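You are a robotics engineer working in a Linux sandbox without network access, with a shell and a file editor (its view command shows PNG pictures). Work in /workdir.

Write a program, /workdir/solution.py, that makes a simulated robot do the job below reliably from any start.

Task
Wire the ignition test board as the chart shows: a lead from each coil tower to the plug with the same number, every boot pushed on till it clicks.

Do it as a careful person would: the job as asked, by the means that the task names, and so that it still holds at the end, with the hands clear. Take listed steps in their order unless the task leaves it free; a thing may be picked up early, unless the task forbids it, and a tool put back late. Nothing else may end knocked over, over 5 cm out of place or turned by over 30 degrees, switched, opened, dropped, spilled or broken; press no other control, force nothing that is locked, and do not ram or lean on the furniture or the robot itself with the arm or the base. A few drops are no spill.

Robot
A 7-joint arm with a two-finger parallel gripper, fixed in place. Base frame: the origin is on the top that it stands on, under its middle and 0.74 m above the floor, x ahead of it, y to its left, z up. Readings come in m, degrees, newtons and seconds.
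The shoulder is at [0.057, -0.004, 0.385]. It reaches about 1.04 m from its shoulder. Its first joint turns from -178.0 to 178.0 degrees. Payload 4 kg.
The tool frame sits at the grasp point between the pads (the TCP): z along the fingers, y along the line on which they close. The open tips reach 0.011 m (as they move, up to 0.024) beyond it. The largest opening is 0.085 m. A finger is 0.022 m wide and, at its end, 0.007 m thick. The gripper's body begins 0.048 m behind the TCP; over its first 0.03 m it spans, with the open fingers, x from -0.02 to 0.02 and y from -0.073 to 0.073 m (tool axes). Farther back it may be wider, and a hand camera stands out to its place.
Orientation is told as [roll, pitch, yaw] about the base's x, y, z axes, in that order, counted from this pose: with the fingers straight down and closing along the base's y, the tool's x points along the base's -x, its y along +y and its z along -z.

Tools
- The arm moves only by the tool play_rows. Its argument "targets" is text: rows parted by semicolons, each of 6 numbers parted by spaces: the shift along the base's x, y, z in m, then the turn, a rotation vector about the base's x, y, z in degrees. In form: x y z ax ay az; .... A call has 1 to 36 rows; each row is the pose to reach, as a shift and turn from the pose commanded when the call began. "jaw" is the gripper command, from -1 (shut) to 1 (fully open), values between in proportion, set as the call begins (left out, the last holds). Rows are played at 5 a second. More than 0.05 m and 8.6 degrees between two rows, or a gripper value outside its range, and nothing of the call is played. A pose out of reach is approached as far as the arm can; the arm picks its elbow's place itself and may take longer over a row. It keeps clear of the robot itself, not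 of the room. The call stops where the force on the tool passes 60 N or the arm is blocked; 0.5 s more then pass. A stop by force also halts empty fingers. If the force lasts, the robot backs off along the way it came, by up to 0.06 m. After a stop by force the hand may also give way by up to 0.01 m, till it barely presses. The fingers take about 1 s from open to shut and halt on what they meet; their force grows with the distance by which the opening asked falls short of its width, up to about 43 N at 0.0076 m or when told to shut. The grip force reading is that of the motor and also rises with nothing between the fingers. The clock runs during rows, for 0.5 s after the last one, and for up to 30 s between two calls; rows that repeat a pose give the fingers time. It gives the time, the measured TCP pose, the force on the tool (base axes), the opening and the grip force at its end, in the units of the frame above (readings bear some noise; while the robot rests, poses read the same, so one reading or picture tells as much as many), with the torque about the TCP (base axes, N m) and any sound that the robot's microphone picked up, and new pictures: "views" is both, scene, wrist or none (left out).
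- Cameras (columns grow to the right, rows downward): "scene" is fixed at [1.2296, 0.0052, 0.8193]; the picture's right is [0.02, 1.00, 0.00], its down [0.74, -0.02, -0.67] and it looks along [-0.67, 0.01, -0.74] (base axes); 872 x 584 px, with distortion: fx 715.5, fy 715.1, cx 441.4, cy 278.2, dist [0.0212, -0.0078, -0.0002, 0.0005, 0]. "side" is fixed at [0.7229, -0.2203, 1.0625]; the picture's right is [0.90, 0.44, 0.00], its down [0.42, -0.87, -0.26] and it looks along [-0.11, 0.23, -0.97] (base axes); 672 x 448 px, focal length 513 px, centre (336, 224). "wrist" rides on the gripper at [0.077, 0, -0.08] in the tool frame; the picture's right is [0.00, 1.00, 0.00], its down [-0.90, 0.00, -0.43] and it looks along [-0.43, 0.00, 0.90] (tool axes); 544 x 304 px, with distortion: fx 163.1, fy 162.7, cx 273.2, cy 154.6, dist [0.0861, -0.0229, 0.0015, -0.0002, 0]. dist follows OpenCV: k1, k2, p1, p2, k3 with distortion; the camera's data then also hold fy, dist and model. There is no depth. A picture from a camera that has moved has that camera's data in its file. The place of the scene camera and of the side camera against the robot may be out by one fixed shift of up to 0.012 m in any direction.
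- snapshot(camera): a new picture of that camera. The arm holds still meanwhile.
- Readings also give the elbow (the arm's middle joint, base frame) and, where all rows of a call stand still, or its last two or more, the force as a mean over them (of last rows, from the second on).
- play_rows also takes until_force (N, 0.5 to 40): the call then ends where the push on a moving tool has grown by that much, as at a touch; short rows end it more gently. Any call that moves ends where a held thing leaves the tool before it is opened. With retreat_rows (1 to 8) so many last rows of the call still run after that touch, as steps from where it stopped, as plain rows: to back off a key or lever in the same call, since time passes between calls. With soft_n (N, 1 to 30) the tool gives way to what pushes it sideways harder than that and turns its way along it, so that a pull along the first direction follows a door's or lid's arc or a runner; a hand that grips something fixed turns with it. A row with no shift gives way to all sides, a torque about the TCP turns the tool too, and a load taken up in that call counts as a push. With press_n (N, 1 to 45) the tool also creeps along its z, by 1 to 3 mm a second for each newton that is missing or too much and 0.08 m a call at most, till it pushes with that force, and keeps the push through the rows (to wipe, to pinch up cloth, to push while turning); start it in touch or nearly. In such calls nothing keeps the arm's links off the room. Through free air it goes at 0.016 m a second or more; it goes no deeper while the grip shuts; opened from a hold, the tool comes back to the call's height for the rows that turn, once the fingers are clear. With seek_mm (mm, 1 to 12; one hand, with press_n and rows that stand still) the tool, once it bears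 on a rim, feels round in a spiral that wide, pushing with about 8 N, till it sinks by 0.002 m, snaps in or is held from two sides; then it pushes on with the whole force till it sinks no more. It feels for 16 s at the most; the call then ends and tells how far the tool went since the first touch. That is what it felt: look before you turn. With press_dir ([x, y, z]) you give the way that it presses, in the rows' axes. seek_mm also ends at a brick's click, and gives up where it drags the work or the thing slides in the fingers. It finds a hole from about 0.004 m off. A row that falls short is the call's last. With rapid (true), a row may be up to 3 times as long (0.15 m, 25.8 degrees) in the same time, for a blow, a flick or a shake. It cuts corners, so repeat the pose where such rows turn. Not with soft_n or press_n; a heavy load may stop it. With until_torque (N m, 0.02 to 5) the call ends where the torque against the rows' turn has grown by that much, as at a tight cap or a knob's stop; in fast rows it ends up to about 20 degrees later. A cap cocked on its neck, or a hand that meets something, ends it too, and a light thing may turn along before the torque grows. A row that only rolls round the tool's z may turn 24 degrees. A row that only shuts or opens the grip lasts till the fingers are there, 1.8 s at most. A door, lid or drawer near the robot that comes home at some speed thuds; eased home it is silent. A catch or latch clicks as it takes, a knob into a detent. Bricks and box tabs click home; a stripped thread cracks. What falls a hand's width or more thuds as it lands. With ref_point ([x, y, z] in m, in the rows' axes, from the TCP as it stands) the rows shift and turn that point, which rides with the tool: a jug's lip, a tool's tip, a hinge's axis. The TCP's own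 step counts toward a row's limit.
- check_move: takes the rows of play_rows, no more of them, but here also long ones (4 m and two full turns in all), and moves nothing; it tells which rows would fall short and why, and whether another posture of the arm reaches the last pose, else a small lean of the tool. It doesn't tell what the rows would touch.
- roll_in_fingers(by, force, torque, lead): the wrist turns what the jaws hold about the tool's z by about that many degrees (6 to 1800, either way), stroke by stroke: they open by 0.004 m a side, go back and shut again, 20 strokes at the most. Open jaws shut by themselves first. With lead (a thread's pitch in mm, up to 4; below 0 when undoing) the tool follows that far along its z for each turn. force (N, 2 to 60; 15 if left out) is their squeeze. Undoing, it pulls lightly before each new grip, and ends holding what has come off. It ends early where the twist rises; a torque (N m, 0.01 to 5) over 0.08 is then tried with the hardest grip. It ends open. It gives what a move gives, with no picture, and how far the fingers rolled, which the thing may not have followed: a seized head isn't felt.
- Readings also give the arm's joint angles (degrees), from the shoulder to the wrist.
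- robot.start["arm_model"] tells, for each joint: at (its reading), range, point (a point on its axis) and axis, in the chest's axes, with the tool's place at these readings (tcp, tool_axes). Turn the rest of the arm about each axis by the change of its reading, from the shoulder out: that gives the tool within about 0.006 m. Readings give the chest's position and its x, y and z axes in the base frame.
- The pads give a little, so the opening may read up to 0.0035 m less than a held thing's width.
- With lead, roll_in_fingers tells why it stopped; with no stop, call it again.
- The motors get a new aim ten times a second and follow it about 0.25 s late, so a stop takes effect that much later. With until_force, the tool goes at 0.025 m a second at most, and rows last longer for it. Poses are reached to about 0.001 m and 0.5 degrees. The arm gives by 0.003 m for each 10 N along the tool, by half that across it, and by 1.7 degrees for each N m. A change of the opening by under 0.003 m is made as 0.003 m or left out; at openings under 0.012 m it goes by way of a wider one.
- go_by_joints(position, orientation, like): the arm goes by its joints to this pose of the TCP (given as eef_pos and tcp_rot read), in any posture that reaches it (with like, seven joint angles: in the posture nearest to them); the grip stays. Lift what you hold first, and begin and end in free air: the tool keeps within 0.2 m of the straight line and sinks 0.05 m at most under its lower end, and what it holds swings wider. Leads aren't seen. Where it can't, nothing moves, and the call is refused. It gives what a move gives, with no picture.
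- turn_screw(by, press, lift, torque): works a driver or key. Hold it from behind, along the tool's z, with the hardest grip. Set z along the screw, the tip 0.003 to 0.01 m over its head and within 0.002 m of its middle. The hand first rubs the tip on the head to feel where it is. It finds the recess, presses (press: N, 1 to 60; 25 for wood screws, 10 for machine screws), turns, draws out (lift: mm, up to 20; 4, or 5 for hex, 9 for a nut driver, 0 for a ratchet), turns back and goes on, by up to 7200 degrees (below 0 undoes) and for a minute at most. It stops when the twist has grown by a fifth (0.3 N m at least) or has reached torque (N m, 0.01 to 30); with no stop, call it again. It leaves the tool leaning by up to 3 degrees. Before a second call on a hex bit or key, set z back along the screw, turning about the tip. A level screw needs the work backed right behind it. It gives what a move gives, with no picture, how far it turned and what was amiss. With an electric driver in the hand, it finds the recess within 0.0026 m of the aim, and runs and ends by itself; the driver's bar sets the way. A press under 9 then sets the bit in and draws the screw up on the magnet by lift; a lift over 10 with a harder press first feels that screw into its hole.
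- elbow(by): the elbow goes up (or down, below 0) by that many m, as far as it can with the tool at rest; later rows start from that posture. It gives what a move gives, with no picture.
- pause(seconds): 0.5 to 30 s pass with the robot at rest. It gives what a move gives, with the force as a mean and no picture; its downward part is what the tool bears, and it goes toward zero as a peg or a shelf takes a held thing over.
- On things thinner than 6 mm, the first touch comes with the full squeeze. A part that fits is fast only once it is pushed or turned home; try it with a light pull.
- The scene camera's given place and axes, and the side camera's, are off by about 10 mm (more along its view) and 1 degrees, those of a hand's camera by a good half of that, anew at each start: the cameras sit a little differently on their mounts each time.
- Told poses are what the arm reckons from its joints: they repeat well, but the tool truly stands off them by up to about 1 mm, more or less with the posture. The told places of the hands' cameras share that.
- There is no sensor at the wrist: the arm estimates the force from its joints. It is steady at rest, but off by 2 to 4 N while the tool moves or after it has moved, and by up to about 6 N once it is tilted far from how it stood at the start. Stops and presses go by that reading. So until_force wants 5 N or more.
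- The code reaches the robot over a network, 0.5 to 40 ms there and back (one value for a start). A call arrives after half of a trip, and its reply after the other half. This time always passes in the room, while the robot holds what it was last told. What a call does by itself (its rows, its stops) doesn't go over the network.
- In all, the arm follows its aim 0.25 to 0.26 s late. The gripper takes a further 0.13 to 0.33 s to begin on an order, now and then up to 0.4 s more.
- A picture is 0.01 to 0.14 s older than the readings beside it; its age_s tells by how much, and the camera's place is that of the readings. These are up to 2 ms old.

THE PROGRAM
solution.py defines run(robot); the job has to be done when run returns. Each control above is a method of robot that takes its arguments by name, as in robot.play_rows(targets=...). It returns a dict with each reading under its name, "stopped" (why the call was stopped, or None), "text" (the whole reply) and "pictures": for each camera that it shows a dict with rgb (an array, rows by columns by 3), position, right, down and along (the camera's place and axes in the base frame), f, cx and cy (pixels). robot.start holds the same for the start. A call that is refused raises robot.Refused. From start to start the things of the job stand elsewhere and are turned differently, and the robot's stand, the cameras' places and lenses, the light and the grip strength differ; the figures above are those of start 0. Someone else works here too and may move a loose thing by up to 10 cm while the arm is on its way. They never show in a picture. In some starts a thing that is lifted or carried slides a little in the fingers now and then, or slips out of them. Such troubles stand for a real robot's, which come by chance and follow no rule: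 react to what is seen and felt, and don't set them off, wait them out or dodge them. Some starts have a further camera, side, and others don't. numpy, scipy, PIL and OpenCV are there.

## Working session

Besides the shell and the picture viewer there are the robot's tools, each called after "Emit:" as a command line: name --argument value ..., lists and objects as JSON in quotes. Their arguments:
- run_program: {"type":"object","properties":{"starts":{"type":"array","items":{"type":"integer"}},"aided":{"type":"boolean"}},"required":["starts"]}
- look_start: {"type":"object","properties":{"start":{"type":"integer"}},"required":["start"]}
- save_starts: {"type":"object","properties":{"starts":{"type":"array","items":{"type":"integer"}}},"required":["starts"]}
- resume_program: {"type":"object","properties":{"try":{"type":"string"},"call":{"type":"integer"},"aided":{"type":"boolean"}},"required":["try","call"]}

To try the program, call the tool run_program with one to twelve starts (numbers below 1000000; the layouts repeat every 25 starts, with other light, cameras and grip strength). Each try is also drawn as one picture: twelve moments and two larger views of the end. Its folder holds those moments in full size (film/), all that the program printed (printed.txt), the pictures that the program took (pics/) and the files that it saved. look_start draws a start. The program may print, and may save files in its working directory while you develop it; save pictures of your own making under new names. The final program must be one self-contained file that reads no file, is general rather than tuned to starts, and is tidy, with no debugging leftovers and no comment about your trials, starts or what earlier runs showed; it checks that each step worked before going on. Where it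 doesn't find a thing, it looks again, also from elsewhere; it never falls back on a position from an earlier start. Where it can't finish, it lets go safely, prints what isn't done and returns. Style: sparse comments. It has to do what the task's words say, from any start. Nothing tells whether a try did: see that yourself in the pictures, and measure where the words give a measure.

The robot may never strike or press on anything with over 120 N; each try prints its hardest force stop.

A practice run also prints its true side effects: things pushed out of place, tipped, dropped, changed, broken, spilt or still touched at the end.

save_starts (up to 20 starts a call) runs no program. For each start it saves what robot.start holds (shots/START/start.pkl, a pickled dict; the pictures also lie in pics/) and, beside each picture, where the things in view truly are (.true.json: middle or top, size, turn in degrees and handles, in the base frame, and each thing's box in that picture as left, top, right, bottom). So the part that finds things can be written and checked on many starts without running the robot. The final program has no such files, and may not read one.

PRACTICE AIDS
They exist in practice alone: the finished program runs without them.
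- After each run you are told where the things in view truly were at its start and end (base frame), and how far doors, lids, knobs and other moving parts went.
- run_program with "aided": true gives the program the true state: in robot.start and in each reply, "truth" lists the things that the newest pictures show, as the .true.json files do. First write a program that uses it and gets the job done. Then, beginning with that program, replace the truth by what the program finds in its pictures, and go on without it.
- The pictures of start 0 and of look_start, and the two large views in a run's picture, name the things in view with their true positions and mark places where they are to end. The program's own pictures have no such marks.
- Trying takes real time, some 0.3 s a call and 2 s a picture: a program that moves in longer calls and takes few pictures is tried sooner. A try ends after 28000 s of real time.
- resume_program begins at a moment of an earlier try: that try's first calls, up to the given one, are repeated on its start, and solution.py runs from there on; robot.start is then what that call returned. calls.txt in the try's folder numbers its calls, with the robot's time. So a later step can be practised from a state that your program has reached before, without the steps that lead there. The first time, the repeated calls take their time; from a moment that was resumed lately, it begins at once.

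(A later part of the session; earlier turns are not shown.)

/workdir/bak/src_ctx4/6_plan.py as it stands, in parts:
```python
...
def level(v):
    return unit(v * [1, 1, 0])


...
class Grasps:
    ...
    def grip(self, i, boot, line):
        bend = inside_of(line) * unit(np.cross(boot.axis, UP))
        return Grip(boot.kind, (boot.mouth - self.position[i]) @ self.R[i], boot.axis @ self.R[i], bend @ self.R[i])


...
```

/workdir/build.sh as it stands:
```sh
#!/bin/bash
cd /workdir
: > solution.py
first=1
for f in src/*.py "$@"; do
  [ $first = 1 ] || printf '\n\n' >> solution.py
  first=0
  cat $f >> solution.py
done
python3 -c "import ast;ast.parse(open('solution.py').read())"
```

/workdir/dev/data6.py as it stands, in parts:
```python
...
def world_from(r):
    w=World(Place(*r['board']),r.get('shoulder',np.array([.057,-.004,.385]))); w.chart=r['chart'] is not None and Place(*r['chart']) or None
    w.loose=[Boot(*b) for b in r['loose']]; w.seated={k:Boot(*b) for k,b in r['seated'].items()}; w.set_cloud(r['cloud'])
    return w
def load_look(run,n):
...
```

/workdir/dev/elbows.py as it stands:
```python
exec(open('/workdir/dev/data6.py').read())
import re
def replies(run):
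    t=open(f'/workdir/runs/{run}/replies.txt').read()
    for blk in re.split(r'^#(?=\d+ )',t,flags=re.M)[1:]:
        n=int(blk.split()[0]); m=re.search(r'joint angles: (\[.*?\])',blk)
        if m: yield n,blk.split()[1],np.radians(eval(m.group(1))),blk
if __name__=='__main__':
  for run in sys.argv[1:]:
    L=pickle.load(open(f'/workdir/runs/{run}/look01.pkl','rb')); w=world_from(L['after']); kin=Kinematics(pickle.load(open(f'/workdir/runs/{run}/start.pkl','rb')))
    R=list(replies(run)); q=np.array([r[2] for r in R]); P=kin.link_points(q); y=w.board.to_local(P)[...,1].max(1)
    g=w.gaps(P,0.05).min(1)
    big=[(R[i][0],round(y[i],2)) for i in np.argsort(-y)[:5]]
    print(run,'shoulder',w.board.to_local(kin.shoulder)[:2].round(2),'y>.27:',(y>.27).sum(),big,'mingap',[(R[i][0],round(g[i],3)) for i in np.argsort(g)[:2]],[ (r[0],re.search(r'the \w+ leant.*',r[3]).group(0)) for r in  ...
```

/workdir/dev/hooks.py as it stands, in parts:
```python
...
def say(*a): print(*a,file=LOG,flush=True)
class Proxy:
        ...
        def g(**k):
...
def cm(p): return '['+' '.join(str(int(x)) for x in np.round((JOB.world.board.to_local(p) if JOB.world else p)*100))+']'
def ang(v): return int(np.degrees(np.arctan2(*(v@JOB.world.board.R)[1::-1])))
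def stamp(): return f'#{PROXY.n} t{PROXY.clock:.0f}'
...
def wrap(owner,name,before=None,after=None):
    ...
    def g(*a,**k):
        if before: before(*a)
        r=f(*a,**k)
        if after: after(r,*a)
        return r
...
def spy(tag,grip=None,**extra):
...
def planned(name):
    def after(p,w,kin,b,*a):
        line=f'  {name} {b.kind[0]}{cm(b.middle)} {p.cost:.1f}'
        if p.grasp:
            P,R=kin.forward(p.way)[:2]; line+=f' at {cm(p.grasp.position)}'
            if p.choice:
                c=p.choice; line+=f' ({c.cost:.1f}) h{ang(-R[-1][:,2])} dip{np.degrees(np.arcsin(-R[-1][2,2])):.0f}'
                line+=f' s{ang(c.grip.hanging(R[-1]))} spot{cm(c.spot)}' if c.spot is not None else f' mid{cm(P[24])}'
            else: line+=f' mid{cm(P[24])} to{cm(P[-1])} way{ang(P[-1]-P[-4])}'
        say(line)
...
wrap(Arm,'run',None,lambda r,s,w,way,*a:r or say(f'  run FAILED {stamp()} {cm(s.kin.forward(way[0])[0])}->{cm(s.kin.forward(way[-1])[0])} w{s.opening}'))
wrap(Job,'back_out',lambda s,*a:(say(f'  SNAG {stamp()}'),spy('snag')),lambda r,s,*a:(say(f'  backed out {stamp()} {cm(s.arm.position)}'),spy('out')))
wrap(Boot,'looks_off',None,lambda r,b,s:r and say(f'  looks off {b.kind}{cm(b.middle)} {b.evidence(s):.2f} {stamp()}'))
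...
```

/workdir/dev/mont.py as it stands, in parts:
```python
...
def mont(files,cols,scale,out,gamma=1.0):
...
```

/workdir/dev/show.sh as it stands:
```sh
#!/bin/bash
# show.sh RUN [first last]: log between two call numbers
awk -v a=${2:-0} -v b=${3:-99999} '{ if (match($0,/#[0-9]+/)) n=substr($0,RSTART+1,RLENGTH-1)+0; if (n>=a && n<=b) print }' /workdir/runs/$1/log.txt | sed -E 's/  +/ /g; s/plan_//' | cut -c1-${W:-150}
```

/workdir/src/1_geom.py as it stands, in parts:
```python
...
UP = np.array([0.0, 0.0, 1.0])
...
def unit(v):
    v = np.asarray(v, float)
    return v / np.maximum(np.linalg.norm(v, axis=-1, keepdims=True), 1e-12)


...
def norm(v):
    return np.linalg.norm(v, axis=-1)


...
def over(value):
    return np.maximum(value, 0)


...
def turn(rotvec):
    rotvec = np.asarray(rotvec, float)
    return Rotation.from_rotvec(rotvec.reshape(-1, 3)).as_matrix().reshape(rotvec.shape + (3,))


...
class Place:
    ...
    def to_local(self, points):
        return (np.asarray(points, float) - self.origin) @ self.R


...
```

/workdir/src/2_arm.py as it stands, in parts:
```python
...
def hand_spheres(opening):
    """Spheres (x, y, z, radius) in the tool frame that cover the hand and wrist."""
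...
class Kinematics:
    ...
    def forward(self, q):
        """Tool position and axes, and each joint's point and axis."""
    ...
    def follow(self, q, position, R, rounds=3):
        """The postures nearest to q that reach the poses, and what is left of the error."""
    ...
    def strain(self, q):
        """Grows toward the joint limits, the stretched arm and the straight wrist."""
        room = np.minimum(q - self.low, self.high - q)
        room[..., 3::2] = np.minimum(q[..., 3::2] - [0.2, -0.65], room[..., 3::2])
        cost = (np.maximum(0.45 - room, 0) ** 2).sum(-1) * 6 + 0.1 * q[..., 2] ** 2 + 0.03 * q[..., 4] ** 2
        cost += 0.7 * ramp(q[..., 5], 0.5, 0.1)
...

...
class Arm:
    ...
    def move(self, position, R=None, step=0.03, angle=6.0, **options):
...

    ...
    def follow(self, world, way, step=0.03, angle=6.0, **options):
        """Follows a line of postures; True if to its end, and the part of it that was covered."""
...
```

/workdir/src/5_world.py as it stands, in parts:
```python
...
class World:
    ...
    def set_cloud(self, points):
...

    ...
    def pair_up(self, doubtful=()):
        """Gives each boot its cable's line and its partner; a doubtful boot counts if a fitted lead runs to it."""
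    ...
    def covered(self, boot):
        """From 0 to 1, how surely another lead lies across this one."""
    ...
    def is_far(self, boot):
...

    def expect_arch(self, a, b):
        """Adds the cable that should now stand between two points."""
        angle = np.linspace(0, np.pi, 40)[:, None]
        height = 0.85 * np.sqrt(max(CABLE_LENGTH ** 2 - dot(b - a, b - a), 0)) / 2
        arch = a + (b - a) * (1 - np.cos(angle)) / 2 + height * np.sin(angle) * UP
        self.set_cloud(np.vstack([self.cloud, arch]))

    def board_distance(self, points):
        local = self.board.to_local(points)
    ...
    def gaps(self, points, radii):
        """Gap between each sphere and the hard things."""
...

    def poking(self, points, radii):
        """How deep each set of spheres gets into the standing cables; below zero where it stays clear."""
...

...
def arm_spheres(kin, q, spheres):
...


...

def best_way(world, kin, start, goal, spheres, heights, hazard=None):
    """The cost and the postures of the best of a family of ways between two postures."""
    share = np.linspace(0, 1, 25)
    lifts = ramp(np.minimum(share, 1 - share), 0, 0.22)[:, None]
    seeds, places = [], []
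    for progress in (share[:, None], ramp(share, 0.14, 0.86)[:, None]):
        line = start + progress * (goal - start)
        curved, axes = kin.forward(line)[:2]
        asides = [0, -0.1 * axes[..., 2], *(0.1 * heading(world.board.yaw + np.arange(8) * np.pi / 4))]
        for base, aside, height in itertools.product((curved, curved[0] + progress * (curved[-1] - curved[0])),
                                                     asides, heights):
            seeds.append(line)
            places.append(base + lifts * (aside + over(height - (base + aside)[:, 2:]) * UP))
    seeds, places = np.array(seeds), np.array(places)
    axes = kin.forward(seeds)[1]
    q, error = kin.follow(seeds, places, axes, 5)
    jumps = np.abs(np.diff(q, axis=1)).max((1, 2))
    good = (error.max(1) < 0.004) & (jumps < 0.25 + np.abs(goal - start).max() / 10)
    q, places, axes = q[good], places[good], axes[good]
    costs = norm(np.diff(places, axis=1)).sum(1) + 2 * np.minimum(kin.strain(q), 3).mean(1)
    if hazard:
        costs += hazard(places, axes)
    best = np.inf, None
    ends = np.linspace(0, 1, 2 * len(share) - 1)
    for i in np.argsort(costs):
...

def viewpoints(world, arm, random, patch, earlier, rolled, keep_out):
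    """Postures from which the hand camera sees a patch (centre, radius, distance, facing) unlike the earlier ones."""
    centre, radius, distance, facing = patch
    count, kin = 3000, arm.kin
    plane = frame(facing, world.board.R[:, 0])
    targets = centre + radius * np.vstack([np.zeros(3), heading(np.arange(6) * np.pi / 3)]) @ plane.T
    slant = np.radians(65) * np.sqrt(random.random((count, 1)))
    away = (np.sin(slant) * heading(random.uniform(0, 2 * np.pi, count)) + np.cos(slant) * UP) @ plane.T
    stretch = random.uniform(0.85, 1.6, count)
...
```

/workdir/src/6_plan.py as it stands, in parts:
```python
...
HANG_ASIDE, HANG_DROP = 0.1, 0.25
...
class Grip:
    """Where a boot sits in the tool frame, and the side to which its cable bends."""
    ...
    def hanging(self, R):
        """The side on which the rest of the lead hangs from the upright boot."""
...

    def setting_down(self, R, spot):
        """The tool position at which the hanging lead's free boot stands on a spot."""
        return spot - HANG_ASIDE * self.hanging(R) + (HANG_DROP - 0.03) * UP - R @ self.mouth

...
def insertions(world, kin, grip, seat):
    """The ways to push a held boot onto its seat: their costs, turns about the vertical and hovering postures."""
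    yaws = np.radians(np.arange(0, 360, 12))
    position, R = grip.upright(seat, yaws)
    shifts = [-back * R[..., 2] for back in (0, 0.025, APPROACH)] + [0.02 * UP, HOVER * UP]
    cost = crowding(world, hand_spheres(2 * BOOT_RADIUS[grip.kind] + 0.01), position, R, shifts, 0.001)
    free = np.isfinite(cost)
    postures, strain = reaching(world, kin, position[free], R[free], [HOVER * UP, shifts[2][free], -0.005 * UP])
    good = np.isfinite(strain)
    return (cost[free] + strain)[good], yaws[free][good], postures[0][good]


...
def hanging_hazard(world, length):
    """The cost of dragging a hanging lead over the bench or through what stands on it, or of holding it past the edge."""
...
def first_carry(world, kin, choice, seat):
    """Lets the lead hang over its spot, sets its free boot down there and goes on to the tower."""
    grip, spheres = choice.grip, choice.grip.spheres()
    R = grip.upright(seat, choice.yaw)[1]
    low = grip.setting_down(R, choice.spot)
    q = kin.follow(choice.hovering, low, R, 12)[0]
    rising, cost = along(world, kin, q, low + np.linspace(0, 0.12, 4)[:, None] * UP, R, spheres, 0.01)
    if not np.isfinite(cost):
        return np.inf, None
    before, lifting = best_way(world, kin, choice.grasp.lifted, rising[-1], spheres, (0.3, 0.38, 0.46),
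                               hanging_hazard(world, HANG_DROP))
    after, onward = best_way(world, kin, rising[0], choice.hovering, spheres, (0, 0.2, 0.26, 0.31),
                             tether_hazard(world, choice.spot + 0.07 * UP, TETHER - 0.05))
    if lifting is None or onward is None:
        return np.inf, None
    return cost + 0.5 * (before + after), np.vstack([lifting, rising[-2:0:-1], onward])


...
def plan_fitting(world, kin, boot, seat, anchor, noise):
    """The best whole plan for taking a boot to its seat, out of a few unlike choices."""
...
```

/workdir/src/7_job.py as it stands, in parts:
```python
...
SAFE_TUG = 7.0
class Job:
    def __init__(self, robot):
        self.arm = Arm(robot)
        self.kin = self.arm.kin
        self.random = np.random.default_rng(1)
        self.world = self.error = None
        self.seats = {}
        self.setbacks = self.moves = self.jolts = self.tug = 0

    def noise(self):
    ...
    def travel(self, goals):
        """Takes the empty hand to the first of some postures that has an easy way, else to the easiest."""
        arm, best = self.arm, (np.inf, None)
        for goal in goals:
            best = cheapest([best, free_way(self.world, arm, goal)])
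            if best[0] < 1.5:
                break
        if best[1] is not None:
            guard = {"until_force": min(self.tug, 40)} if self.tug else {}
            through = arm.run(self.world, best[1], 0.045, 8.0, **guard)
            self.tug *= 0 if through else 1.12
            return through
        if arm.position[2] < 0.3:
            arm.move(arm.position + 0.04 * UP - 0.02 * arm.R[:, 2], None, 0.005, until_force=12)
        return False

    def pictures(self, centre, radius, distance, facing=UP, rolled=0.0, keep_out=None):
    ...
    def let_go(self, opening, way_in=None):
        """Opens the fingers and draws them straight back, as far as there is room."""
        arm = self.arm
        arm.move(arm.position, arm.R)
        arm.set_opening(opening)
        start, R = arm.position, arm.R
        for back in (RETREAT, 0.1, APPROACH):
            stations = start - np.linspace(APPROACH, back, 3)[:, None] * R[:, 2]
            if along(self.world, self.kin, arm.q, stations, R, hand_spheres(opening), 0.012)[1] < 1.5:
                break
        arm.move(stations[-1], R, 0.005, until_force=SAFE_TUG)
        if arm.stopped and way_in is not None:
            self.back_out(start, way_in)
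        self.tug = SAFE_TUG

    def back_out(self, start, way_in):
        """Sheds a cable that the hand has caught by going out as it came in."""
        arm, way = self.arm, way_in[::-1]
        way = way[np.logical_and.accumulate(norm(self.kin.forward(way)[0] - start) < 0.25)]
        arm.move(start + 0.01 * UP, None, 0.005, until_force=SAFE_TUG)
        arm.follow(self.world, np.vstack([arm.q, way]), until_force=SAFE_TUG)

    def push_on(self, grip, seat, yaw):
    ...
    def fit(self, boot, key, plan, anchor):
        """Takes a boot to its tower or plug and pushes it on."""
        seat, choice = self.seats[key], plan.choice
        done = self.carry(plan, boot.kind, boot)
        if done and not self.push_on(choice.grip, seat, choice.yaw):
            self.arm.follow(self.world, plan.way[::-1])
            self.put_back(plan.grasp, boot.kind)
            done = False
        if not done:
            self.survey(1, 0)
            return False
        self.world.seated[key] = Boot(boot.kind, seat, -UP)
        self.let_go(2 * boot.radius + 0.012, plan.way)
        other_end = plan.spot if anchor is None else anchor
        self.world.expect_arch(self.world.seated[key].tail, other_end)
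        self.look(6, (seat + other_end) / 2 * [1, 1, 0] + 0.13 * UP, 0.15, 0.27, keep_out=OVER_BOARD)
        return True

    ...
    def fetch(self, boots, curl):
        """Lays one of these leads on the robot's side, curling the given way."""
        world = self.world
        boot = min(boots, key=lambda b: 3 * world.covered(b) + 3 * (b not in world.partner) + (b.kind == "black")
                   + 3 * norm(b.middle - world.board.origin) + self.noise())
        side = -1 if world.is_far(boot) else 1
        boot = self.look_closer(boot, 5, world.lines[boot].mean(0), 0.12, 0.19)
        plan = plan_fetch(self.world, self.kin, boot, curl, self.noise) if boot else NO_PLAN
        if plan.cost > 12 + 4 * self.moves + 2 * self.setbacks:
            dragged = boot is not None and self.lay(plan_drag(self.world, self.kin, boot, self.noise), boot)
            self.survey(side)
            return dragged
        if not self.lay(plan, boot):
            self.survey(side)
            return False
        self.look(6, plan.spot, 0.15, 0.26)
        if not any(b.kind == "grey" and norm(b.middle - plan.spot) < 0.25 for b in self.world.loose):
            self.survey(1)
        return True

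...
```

View /workdir/view/a.png

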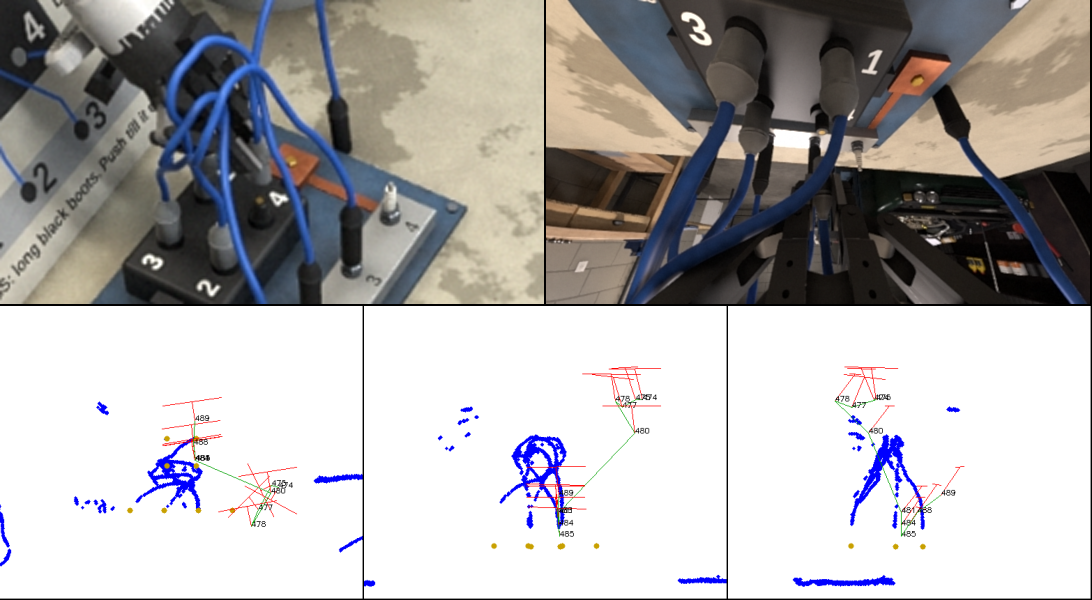

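```bash
cd /workdir && python3 - <<'E'
import re
def sub(f,a,b,n=1):
    s=open(f).read(); assert s.count(a)==n,(f,a,s.count(a)); open(f,'w').write(s.replace(a,b))
W,P,J='src/5_world.py','src/6_plan.py','src/7_job.py'
sub(W,'''def best_way(world, kin, start, goal, spheres, heights, hazard=None):
''','''def levelled(R, share):
    """The tool axes, turned by a share of the way to where the fingers close along a level line."""
    closing = R[..., 1]
    return turn(share * np.arcsin(np.minimum(np.abs(closing[..., 2:]), 1)) * unit(np.cross(closing, level(closing)))) @ R


def best_way(world, kin, start, goal, spheres, heights, hazard=None, levelling=(0,)):
''')
sub(W,'''    seeds, places = [], []
    for progress''','''    ways = []
    for progress''')
sub(W,'''        for base, aside, height in itertools.product((curved, curved[0] + progress * (curved[-1] - curved[0])),
                                                     asides, heights):
            seeds.append(line)
            places.append(base + lifts * (aside + over(height - (base + aside)[:, 2:]) * UP))
    seeds, places = np.array(seeds), np.array(places)
    axes = kin.forward(seeds)[1]
    q, error = kin.follow(seeds, places, axes, 5)
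''','''        bases = curved, curved[0] + progress * (curved[-1] - curved[0])
        turns = [levelled(axes, amount * lifts) for amount in levelling]
        ways += [(line, base + lifts * (aside + over(height - (base + aside)[:, 2:]) * UP), R)
                 for base, aside, height, R in itertools.product(bases, asides, heights, turns)]
    seeds, places, axes = map(np.array, zip(*ways))
    q, error = kin.follow(seeds, places, axes, 5 + 3 * max(levelling))
''')
sub(W,'''def viewpoints(world''','''def nearby_way(world, arm, random):
    """A short way to some easier posture, for an arm that is cramped or caught."""
    goals = arm.q + random.normal(size=(400, 7)) * random.uniform(0.04, 0.25, (400, 1))
    ways = np.linspace(arm.q, goals, 7, axis=1)
    points, radii = arm_spheres(arm.kin, ways, hand_spheres(arm.opening))
    gap = world.gaps(points, radii).min(-1)
    length = norm(arm.kin.forward(goals)[0] - arm.position)
    cost = arm.kin.strain(goals) + 60 * over(0.04 - gap[:, -1]) + 15 * np.abs(length - 0.08) + random.random(400)
    cost += 10 * over(world.poking(points, radii) + 0.01).sum(1)
    cost[np.any(gap < np.minimum(gap[:, :1] - 0.002, 0.015), axis=1)] = np.inf
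    return ways[cost.argmin()] if np.isfinite(cost.min()) else None


def viewpoints(world''')
sub(W,'''        self.set_cloud(np.vstack([self.cloud, arch]))
''','''        self.set_cloud(np.vstack([self.cloud, arch]))
        self.pair_up()
''')
sub(P,'''    return (cost[free] + strain)[good], yaws''','''    return (cost[free] + 0.15 * cost[free] ** 2 + strain)[good], yaws''')
sub(P,'''    before, lifting = best_way(world, kin, choice.grasp.lifted, rising[-1], spheres, (0.3, 0.38, 0.46),
                               hanging_hazard(world, HANG_DROP))
''','''    hanging = hanging_hazard(world, HANG_DROP)
    before, lifting = best_way(world, kin, choice.grasp.lifted, rising[-1], spheres, (0.3, 0.38, 0.46),
                               lambda places, axes: hanging(places, axes) + grip.flopping(axes).sum(1), (0, 1))
''')
sub(P,'''    def setting_down(self, R, spot):''','''    def flopping(self, R):
        """How far the hand is rolled, above all against the cable's bend, so that the lead may fall across it."""
        sag = -(R @ self.bend)[..., 2]
        return over(-sag - 0.2) + 0.3 * over(sag - 0.35)

    def setting_down(self, R, spot):''')
sub(J,'''        self.setbacks = self.moves = self.jolts = self.tug = 0
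''','''        self.setbacks = self.moves = self.jolts = 0
        # After letting go: the force limits for the next few trips, and the way by which the hand came in.
        self.tugs, self.way_out = [], None
''')
sub(J,'''        if best[1] is not None:
            guard = {"until_force": min(self.tug, 40)} if self.tug else {}
            through = arm.run(self.world, best[1], 0.045, 8.0, **guard)
            self.tug *= 0 if through else 1.12
            return through
        if arm.position[2] < 0.3:
            arm.move(arm.position + 0.04 * UP - 0.02 * arm.R[:, 2], None, 0.005, until_force=12)
        return False
''','''        guard = {"until_force": self.tugs[0]} if self.tugs else {}
        if best[1] is not None and arm.run(self.world, best[1], 0.045, 8.0, **guard):
            self.tugs, self.way_out = self.tugs[1:], None
            return True
        if guard or best[1] is None:
            self.get_free()
        return False

    def get_free(self):
        """Gets a cramped or caught hand out: the way it came in, or else by a short move in some other direction."""
        arm, way, self.way_out = self.arm, self.way_out, None
        guard = {"until_force": self.tugs[0] if self.tugs else 12}
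        if way is None:
            way = nearby_way(self.world, arm, self.random)
            self.tugs = [min(1.08 * tug, 30) for tug in self.tugs]
        else:
            arm.move(self.kin.forward(way[0])[0] + 0.01 * UP, None, 0.005, **guard)
        if way is not None:
            arm.follow(self.world, np.vstack([arm.q, way[1:]]), **guard)
''')
sub(J,'''        arm.move(stations[-1], R, 0.005, until_force=SAFE_TUG)
        if arm.stopped and way_in is not None:
            self.back_out(start, way_in)
        self.tug = SAFE_TUG

    def back_out(self, start, way_in):
        """Sheds a cable that the hand has caught by going out as it came in."""
        arm, way = self.arm, way_in[::-1]
        way = way[np.logical_and.accumulate(norm(self.kin.forward(way)[0] - start) < 0.25)]
        arm.move(start + 0.01 * UP, None, 0.005, until_force=SAFE_TUG)
        arm.follow(self.world, np.vstack([arm.q, way]), until_force=SAFE_TUG)
''','''        self.tugs = [SAFE_TUG]
        if way_in is not None:
            way = np.vstack([arm.q, way_in[::-1]])
            self.way_out = way[np.logical_and.accumulate(norm(self.kin.forward(way)[0] - start) < 0.25)]
        arm.move(stations[-1], R, 0.005, until_force=SAFE_TUG)
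        if arm.stopped and way_in is not None:
            self.get_free()
''')
sub(J,'''        other_end = plan.spot if anchor is None else anchor
''','''        other_end = anchor
        if anchor is None:
            other_end = plan.spot
            self.tugs += 5 * [SAFE_TUG + 3]
''')
sub('dev/hooks.py',"wrap(Job,'back_out',lambda s,*a:(say(f'  SNAG {stamp()}'),spy('snag')),lambda r,s,*a:(say(f'  backed out {stamp()} {cm(s.arm.position)}'),spy('out')))",
"wrap(Job,'get_free',lambda s,*a:(say(f'  GET FREE {stamp()} {s.way_out is not None} {cm(s.arm.position)}'),spy('snag')),lambda r,s,*a:say(f'  freed {stamp()} {cm(s.arm.position)}'))")
sub('dev/hooks.py',"""line+=f' s{ang(c.grip.hanging(R[-1]))} spot{cm(c.spot)}'""","""line+=f' s{ang(c.grip.hanging(R[-1]))} spot{cm(c.spot)} fl{c.grip.flopping(R).sum()/2:.1f}'""")
sub('dev/hooks.py',"""f"uf{k['until_force']}\"""","""f"uf{k['until_force']:.0f}\"""")
E
cat > dev/flop.py <<'E'
exec(open('/workdir/dev/elbows.py').read().split("if __name__")[0])
def cases(pat):
    for d in sorted(glob.glob('/workdir/runs/'+pat)):
        run=d.split('/')[-1]; n=key=None
        for l in open(d+'/log.txt'):
            if m:=re.match(r' L(\d+) ',l): n=int(m.group(1))
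            if m:=re.match(r'START (\d)',l): key=('grey',int(m.group(1)))
            if m:=re.match(r'FINISH (\w+) (\d)',l): key=None
            if key and (m:=re.match(r'  plan_fitting (\w)\[(.*?)\] ([\d.]+).* (h-?\d+)',l)): yield run,n,key,np.array(m.group(2).split(),float)/100,m[3],m[4]
for run,n,key,at,old,h in cases(sys.argv[1]):
    L=pickle.load(open(f'/workdir/runs/{run}/look{n:02d}.pkl','rb')); w=world_from(L['after']); w.pair_up()
    kin=Kinematics(pickle.load(open(f'/workdir/runs/{run}/start.pkl','rb')))
    b=min([b for b in w.loose if b.kind==key[0]],key=lambda b:norm(w.board.to_local(b.middle)-at))
    t=time.time(); p=plan_fitting(w,kin,b,L['seats'][key],None,lambda:0); t=time.time()-t
    if p.grasp is None: print(run,n,'none'); continue
    P,R=kin.forward(p.way)[:2]; sag=np.degrees(np.arcsin(-(R@p.choice.grip.bend)[:,2]))
    print(run[4:],key[1],old,h,'-> %.1f (%.1f) h%d'%(p.cost,p.choice.cost,np.degrees(np.arctan2(*(-R[-1][:,2]@w.board.R)[1::-1]))),'sag %.0f %.0f'%(sag.min(),sag.max()),'t%.0f'%t)
E
(python3 dev/flop.py '029_start1*' > /tmp/f1.txt &  python3 dev/flop.py '029_start[2367]*' > /tmp/f2.txt; wait); cat /tmp/f1.txt /tmp/f2.txt
```

```text
start100 4 1.5 h44 -> 1.5 (1.0) h44 sag -1 0 t1
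start100 3 1.6 h44 -> 1.6 (1.2) h44 sag -0 10 t1
start100 2 1.4 h-111 -> 1.5 (0.9) h-111 sag -0 9 t1
start100 1 3.5 h20 -> 3.5 (3.0) h20 sag -7 1 t1
start1011 4 1.4 h60 -> 1.3 (0.8) h60 sag -1 0 t1
start1011 3 1.5 h36 -> 1.5 (1.2) h36 sag -1 0 t1
start1011 2 3.0 h-107 -> 4.3 (3.7) h-107 sag -11 3 t2
start1011 1 3.5 h36 -> 3.6 (1.4) h36 sag -0 8 t2
start1112 1 1.1 h-105 -> 1.1 (0.7) h-105 sag -0 8 t1
start1112 2 2.9 h-69 -> 3.1 (2.2) h-69 sag -0 8 t1
start1112 3 2.4 h110 -> 2.5 (1.4) h110 sag -0 10 t1
start1112 4 6.5 h-33 -> 6.8 (5.8) h-33 sag -0 8 t1
start1213 4 1.4 h56 -> 1.4 (1.0) h56 sag -1 0 t1
start1213 3 2.1 h-75 -> 2.1 (1.6) h-75 sag -0 9 t1
start1213 2 2.2 h-111 -> 2.3 (1.7) h-111 sag -0 9 t1
start1213 1 2.0 h44 -> 2.0 (1.4) h44 sag -0 8 t1
start201 1 1.1 h-140 -> 1.1 (0.7) h-140 sag -0 8 t0
start201 2 8.6 h-80 -> 8.7 (6.1) h-80 sag -8 12 t3
start201 3 5.0 h135 -> 4.9 (3.4) h135 sag -6 0 t1
start201 4 13.7 h99 -> 18.0 (12.2) h99 sag -0 55 t2
start303 4 3.7 h44 -> 3.7 (2.9) h44 sag -5 11 t0
start303 3 2.2 h44 -> 2.2 (1.9) h44 sag -1 0 t1
start303 2 3.4 h-111 -> 3.4 (2.7) h-111 sag -12 5 t2
start303 1 3.1 h44 -> 7.1 (2.2) h44 sag -58 0 t1
start606 1 1.1 h-117 -> 1.1 (0.7) h-117 sag -0 8 t0
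start606 2 4.4 h-81 -> 4.6 (3.2) h-81 sag -7 0 t1
start606 3 3.8 h146 -> 3.8 (2.7) h146 sag -5 12 t1
start606 4 13.4 h86 -> 17.8 (12.0) h86 sag -5 70 t2
start708 1 1.5 h-141 -> 1.5 (0.9) h-141 sag -0 8 t0
start708 2 2.7 h-57 -> 2.7 (1.5) h-57 sag -6 0 t1
start708 3 2.7 h158 -> 2.5 (1.9) h158 sag -1 12 t1
start708 4 8.5 h-33 -> 8.7 (6.9) h-33 sag -0 29 t2
```

```bash
cd /workdir && sed -i 's/5 + 3 \* max(levelling))/8 if any(levelling) else 5)/' src/5_world.py && sed -i 's/grip.flopping(axes).sum(1), (0, 1))/grip.flopping(axes).sum(1), (0, 0.6, 1))/' src/6_plan.py && python3 dev/flop.py '029_start303' ; python3 dev/flop.py '029_start[458]*' | awk '$(NF-2)<-15 || $(NF-1)>25'; python3 dev/flop.py '028_*' | awk '$(NF-2)<-15 || $(NF-1)>25'; W=130 dev/show.sh 029_start1112 255 380;  W=130 dev/show.sh 029_start1213 310 380
```

```text
start303 4 3.7 h44 -> 3.7 (2.9) h44 sag -5 11 t1
start303 3 2.2 h44 -> 2.2 (1.9) h44 sag -1 0 t1
start303 2 3.4 h-111 -> 3.2 (2.7) h-111 sag -4 11 t2
start303 1 3.1 h44 -> 4.3 (2.2) h44 sag -24 0 t1
start505 2 2.5 h-108 -> 3.2 (1.8) h-108 sag -20 0 t1
start505 1 2.5 h35 -> 3.5 (1.8) h35 sag -22 0 t1
start14 2 5.8 h-122 -> 8.7 (5.1) h-110 sag -37 0 t4
start16 2 3.3 h135 -> 7.7 (2.2) h135 sag -77 0 t1
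start19 1 7.8 h-2 -> 7.2 (4.3) h-2 sag -18 4 t2
start2 3 2.3 h135 -> 2.3 (1.6) h135 sag -0 26 t1
 L10 #258 t446 n6: b[-25 7 1]11P b[-43 2 1]11P g[-41 4 1]9P g[-20 3 1]8P
 L11 #271 t467 n5: b[-43 2 1]10P g[-41 4 1]9P g[-40 4 2]7 b[-25 7 1]11P g[-20 3 1]8P
 fetch g[-20 3 1] 5.7 at [-31 -15 3] mid[-7 7 47] to[42 -13 4] way-40
 ! #284 play thud [2 11 47] [ 0 -2 -1] 0.006
 L12 #305 t544 n6: b[21 2 1]11P g[5 12 1]8P b[8 3 4]7 g[41 9 1]7P b[8 4 6]7P b[-43 2 1]10P g[-41 4 1]9P g[-40 4 2]7
START 3 #305 t544 sb0 mv1
 L13 #318 t566 n5: b[21 2 1]11P b[0 10 4]8P g[5 12 1]7P b[4 -1 6]7 b[-43 2 1]10P g[-41 4 1]9P g[41 9 1]7P g[-40 4 2]7
 fetch g[5 12 1] 2.9 at [17 -7 4] mid[29 -6 36] to[18 -16 4] way-156
 L14 #353 t636 n6: b[43 -17 1]10P b[21 2 1]10P g[36 -2 1]9P g[41 9 1]8P b[-43 2 1]10P g[-41 4 1]9P g[-40 4 2]7 b[4 -1 6]7
START 3 #353 t636 sb0 mv2
 L15 #364 t653 n4: g[36 -2 1]8P b[21 2 1]8P g[41 8 2]7P b[43 -17 1]10P b[-43 2 1]10P g[-41 4 1]9P g[-40 4 2]7 b[4 -1 6]7
 fitting g[36 -2 1] 2.4 at [35 -3 2] (1.4) h110 dip52 s5 spot[24 -10 0]
 L13 #318 t596 n6: b[37 10 1]11P b[25 -1 1]11P g[31 -2 1]8P g[42 6 1]8P
 L14 #333 t620 n5: b[25 -1 1]10P b[37 11 1]9P g[31 -2 1]8P g[41 6 1]8P
 fetch g[41 6 1] 3.7 at [29 -12 3] mid[9 1 46] to[-42 -16 4] way-160
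 ! #350 play thud [-42 -16 4] [0 1 0] 0.006
 L15 #367 t692 n6: b[-19 -9 1]10P g[-23 -5 1]8P b[25 -1 1]10P g[31 -2 1]8P
START 2 #367 t692 sb0 mv1
 L16 #376 t708 n4: b[-19 -9 1]9P g[-23 -5 1]8P b[25 -1 1]10P g[31 -2 1]8P
 fitting g[-23 -5 1] 2.2 at [-24 -6 2] (1.6) h-111 dip52 s143 spot[-21 6 0]
```

```bash
cd /workdir && cat > /tmp/c.py <<'E'
exec(open('/workdir/dev/elbows.py').read().split("if __name__")[0])
for n in (10,11):
    L=load_look('029_start1112',n); w=world_from(L['after']); w.pair_up()
    print([(b.kind[0],w.board.to_local(b.middle).round(2)[:2].tolist(),round(float(w.covered(b)),2)) for b in w.loose])
ims=[p['rgb'] for p in L['pics'][:4]]
mont(ims,2,1.0,'/workdir/view/a.png')
E
python3 /tmp/c.py
```

```text
[('b', [-0.25, 0.07], 0.0), ('b', [-0.43, 0.02], 0.46), ('g', [-0.41, 0.04], 0.46), ('g', [-0.2, 0.03], 0.0)]
[('b', [-0.43, 0.02], 0.12), ('g', [-0.41, 0.04], 0.12), ('g', [-0.4, 0.04], 0.17), ('b', [-0.25, 0.07], 0.0), ('g', [-0.2, 0.03], 0.0)]
```

View /workdir/view/a.png

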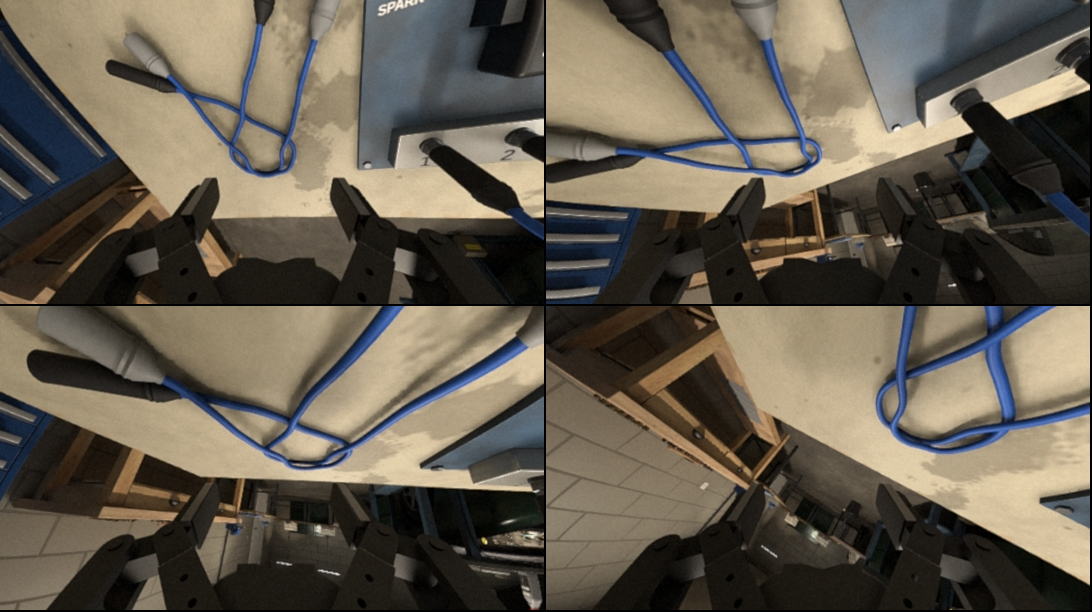

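```bash
cd /workdir && cat > dev/cross.py <<'E'
exec(open('/workdir/dev/elbows.py').read().split("if __name__")[0])
seen={}
for d in sorted(glob.glob('/workdir/runs/0[12][5789]_*')):
    run=d.split('/')[-1]; lay=int(run.split('start')[1])%25
    log=open(d+'/log.txt').read().splitlines(); res={}
    looks=[int(m[1]) for i,l in enumerate(log) if (m:=re.match(r' L(\d+) ',l)) and i+1<len(log) and log[i+1].startswith('  plan_fetch')]
    for n in [1]+looks[:3]:
        try: L=pickle.load(open(f'{d}/look{n:02d}.pkl','rb')); w=world_from(L['after']); w.pair_up()
        except Exception as e: continue
        for far in (False,True):
            gs=[b for b in w.loose if b.kind=='grey' and b in w.partner and w.is_far(b)==far]
            if len(gs)==2 and far not in res and (far or n==1):
                a,b=[np.vstack([g.mouth,g.middle,w.lines[g],w.partner[g].middle,w.partner[g].mouth]) for g in gs]
                dist=norm((a[:,None]-b)[...,:2]); res[far]='%d(%.1f/%.1f)'%((dist.min(1)<0.008).sum(),*map(w.covered,gs))
    seen.setdefault(lay,[]).append(res.get(False,'-').replace('(0.0/0.0)','')+' | '+res.get(True,'-').replace('(0.0/0.0)',''))
for k in sorted(seen): print(k,'    '.join(seen[k]))
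E
python3 dev/cross.py
```

```text
Traceback (most recent call last):
  File "/workdir/dev/cross.py", line 5, in <module>
    log=open(d+'/log.txt').read().splitlines(); res={}
        ~~~~^^^^^^^^^^^^^^
FileNotFoundError: [Errno 2] No such file or directory: '/workdir/runs/018_start7/log.txt'
```

```bash
cd /workdir && sed -i "s#glob.glob('/workdir/runs/0\[12\]\[5789\]_\*')#[d for p in ('015','017','028','029') for d in glob.glob(f'/workdir/runs/{p}_*')]#" dev/cross.py && python3 dev/cross.py
```

```text
0 0 | 0    - | 0
1 7 | 22(0.7/0.0)    6(0.1/0.0) | 23(0.5/0.0)
2 0 | 0    0 | 0
3 5(0.1/0.0) | 0    5(0.4/0.0) | 0
4 0 | -    0 | 2(1.0/0.0)
5 0 | 9(0.9/0.0)    0 | 9(0.0/1.0)
6 0 | 2(0.0/1.0)    0 | 3(0.0/1.0)
7 0 | -    - | 0
8 0 | 0    0 | 0
9 - | -    - | -
10 - | 0    0 | -
11 0 | 0(0.0/1.0)    0 | 5(0.0/0.5)
12 0 | 13(0.0/0.1)    0 | 12(0.1/0.0)
13 0 | 11(1.0/0.0)    - | 9(1.0/0.0)
14 5(0.0/0.1) | 0(0.0/0.8)
15 - | -
16 - | 0
17 0 | 0
18 - | 8(1.0/0.0)
19 - | 0
```

```bash
cd /workdir && ./build.sh dev/hooks.py && cp -r src bak/src_030
timeout 500 python3 dev/fuzz.py 2>&1 | tail -5; df -h /workdir | tail -1
```

```text
nocloud fit1 ok 1.1322318329884205
nocloud curl ok 
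nocloud fetch ok inf
nocloud drag ok inf
nocloud shift ok inf
/dev/vda        252G  9.8G   72G  12% /
```

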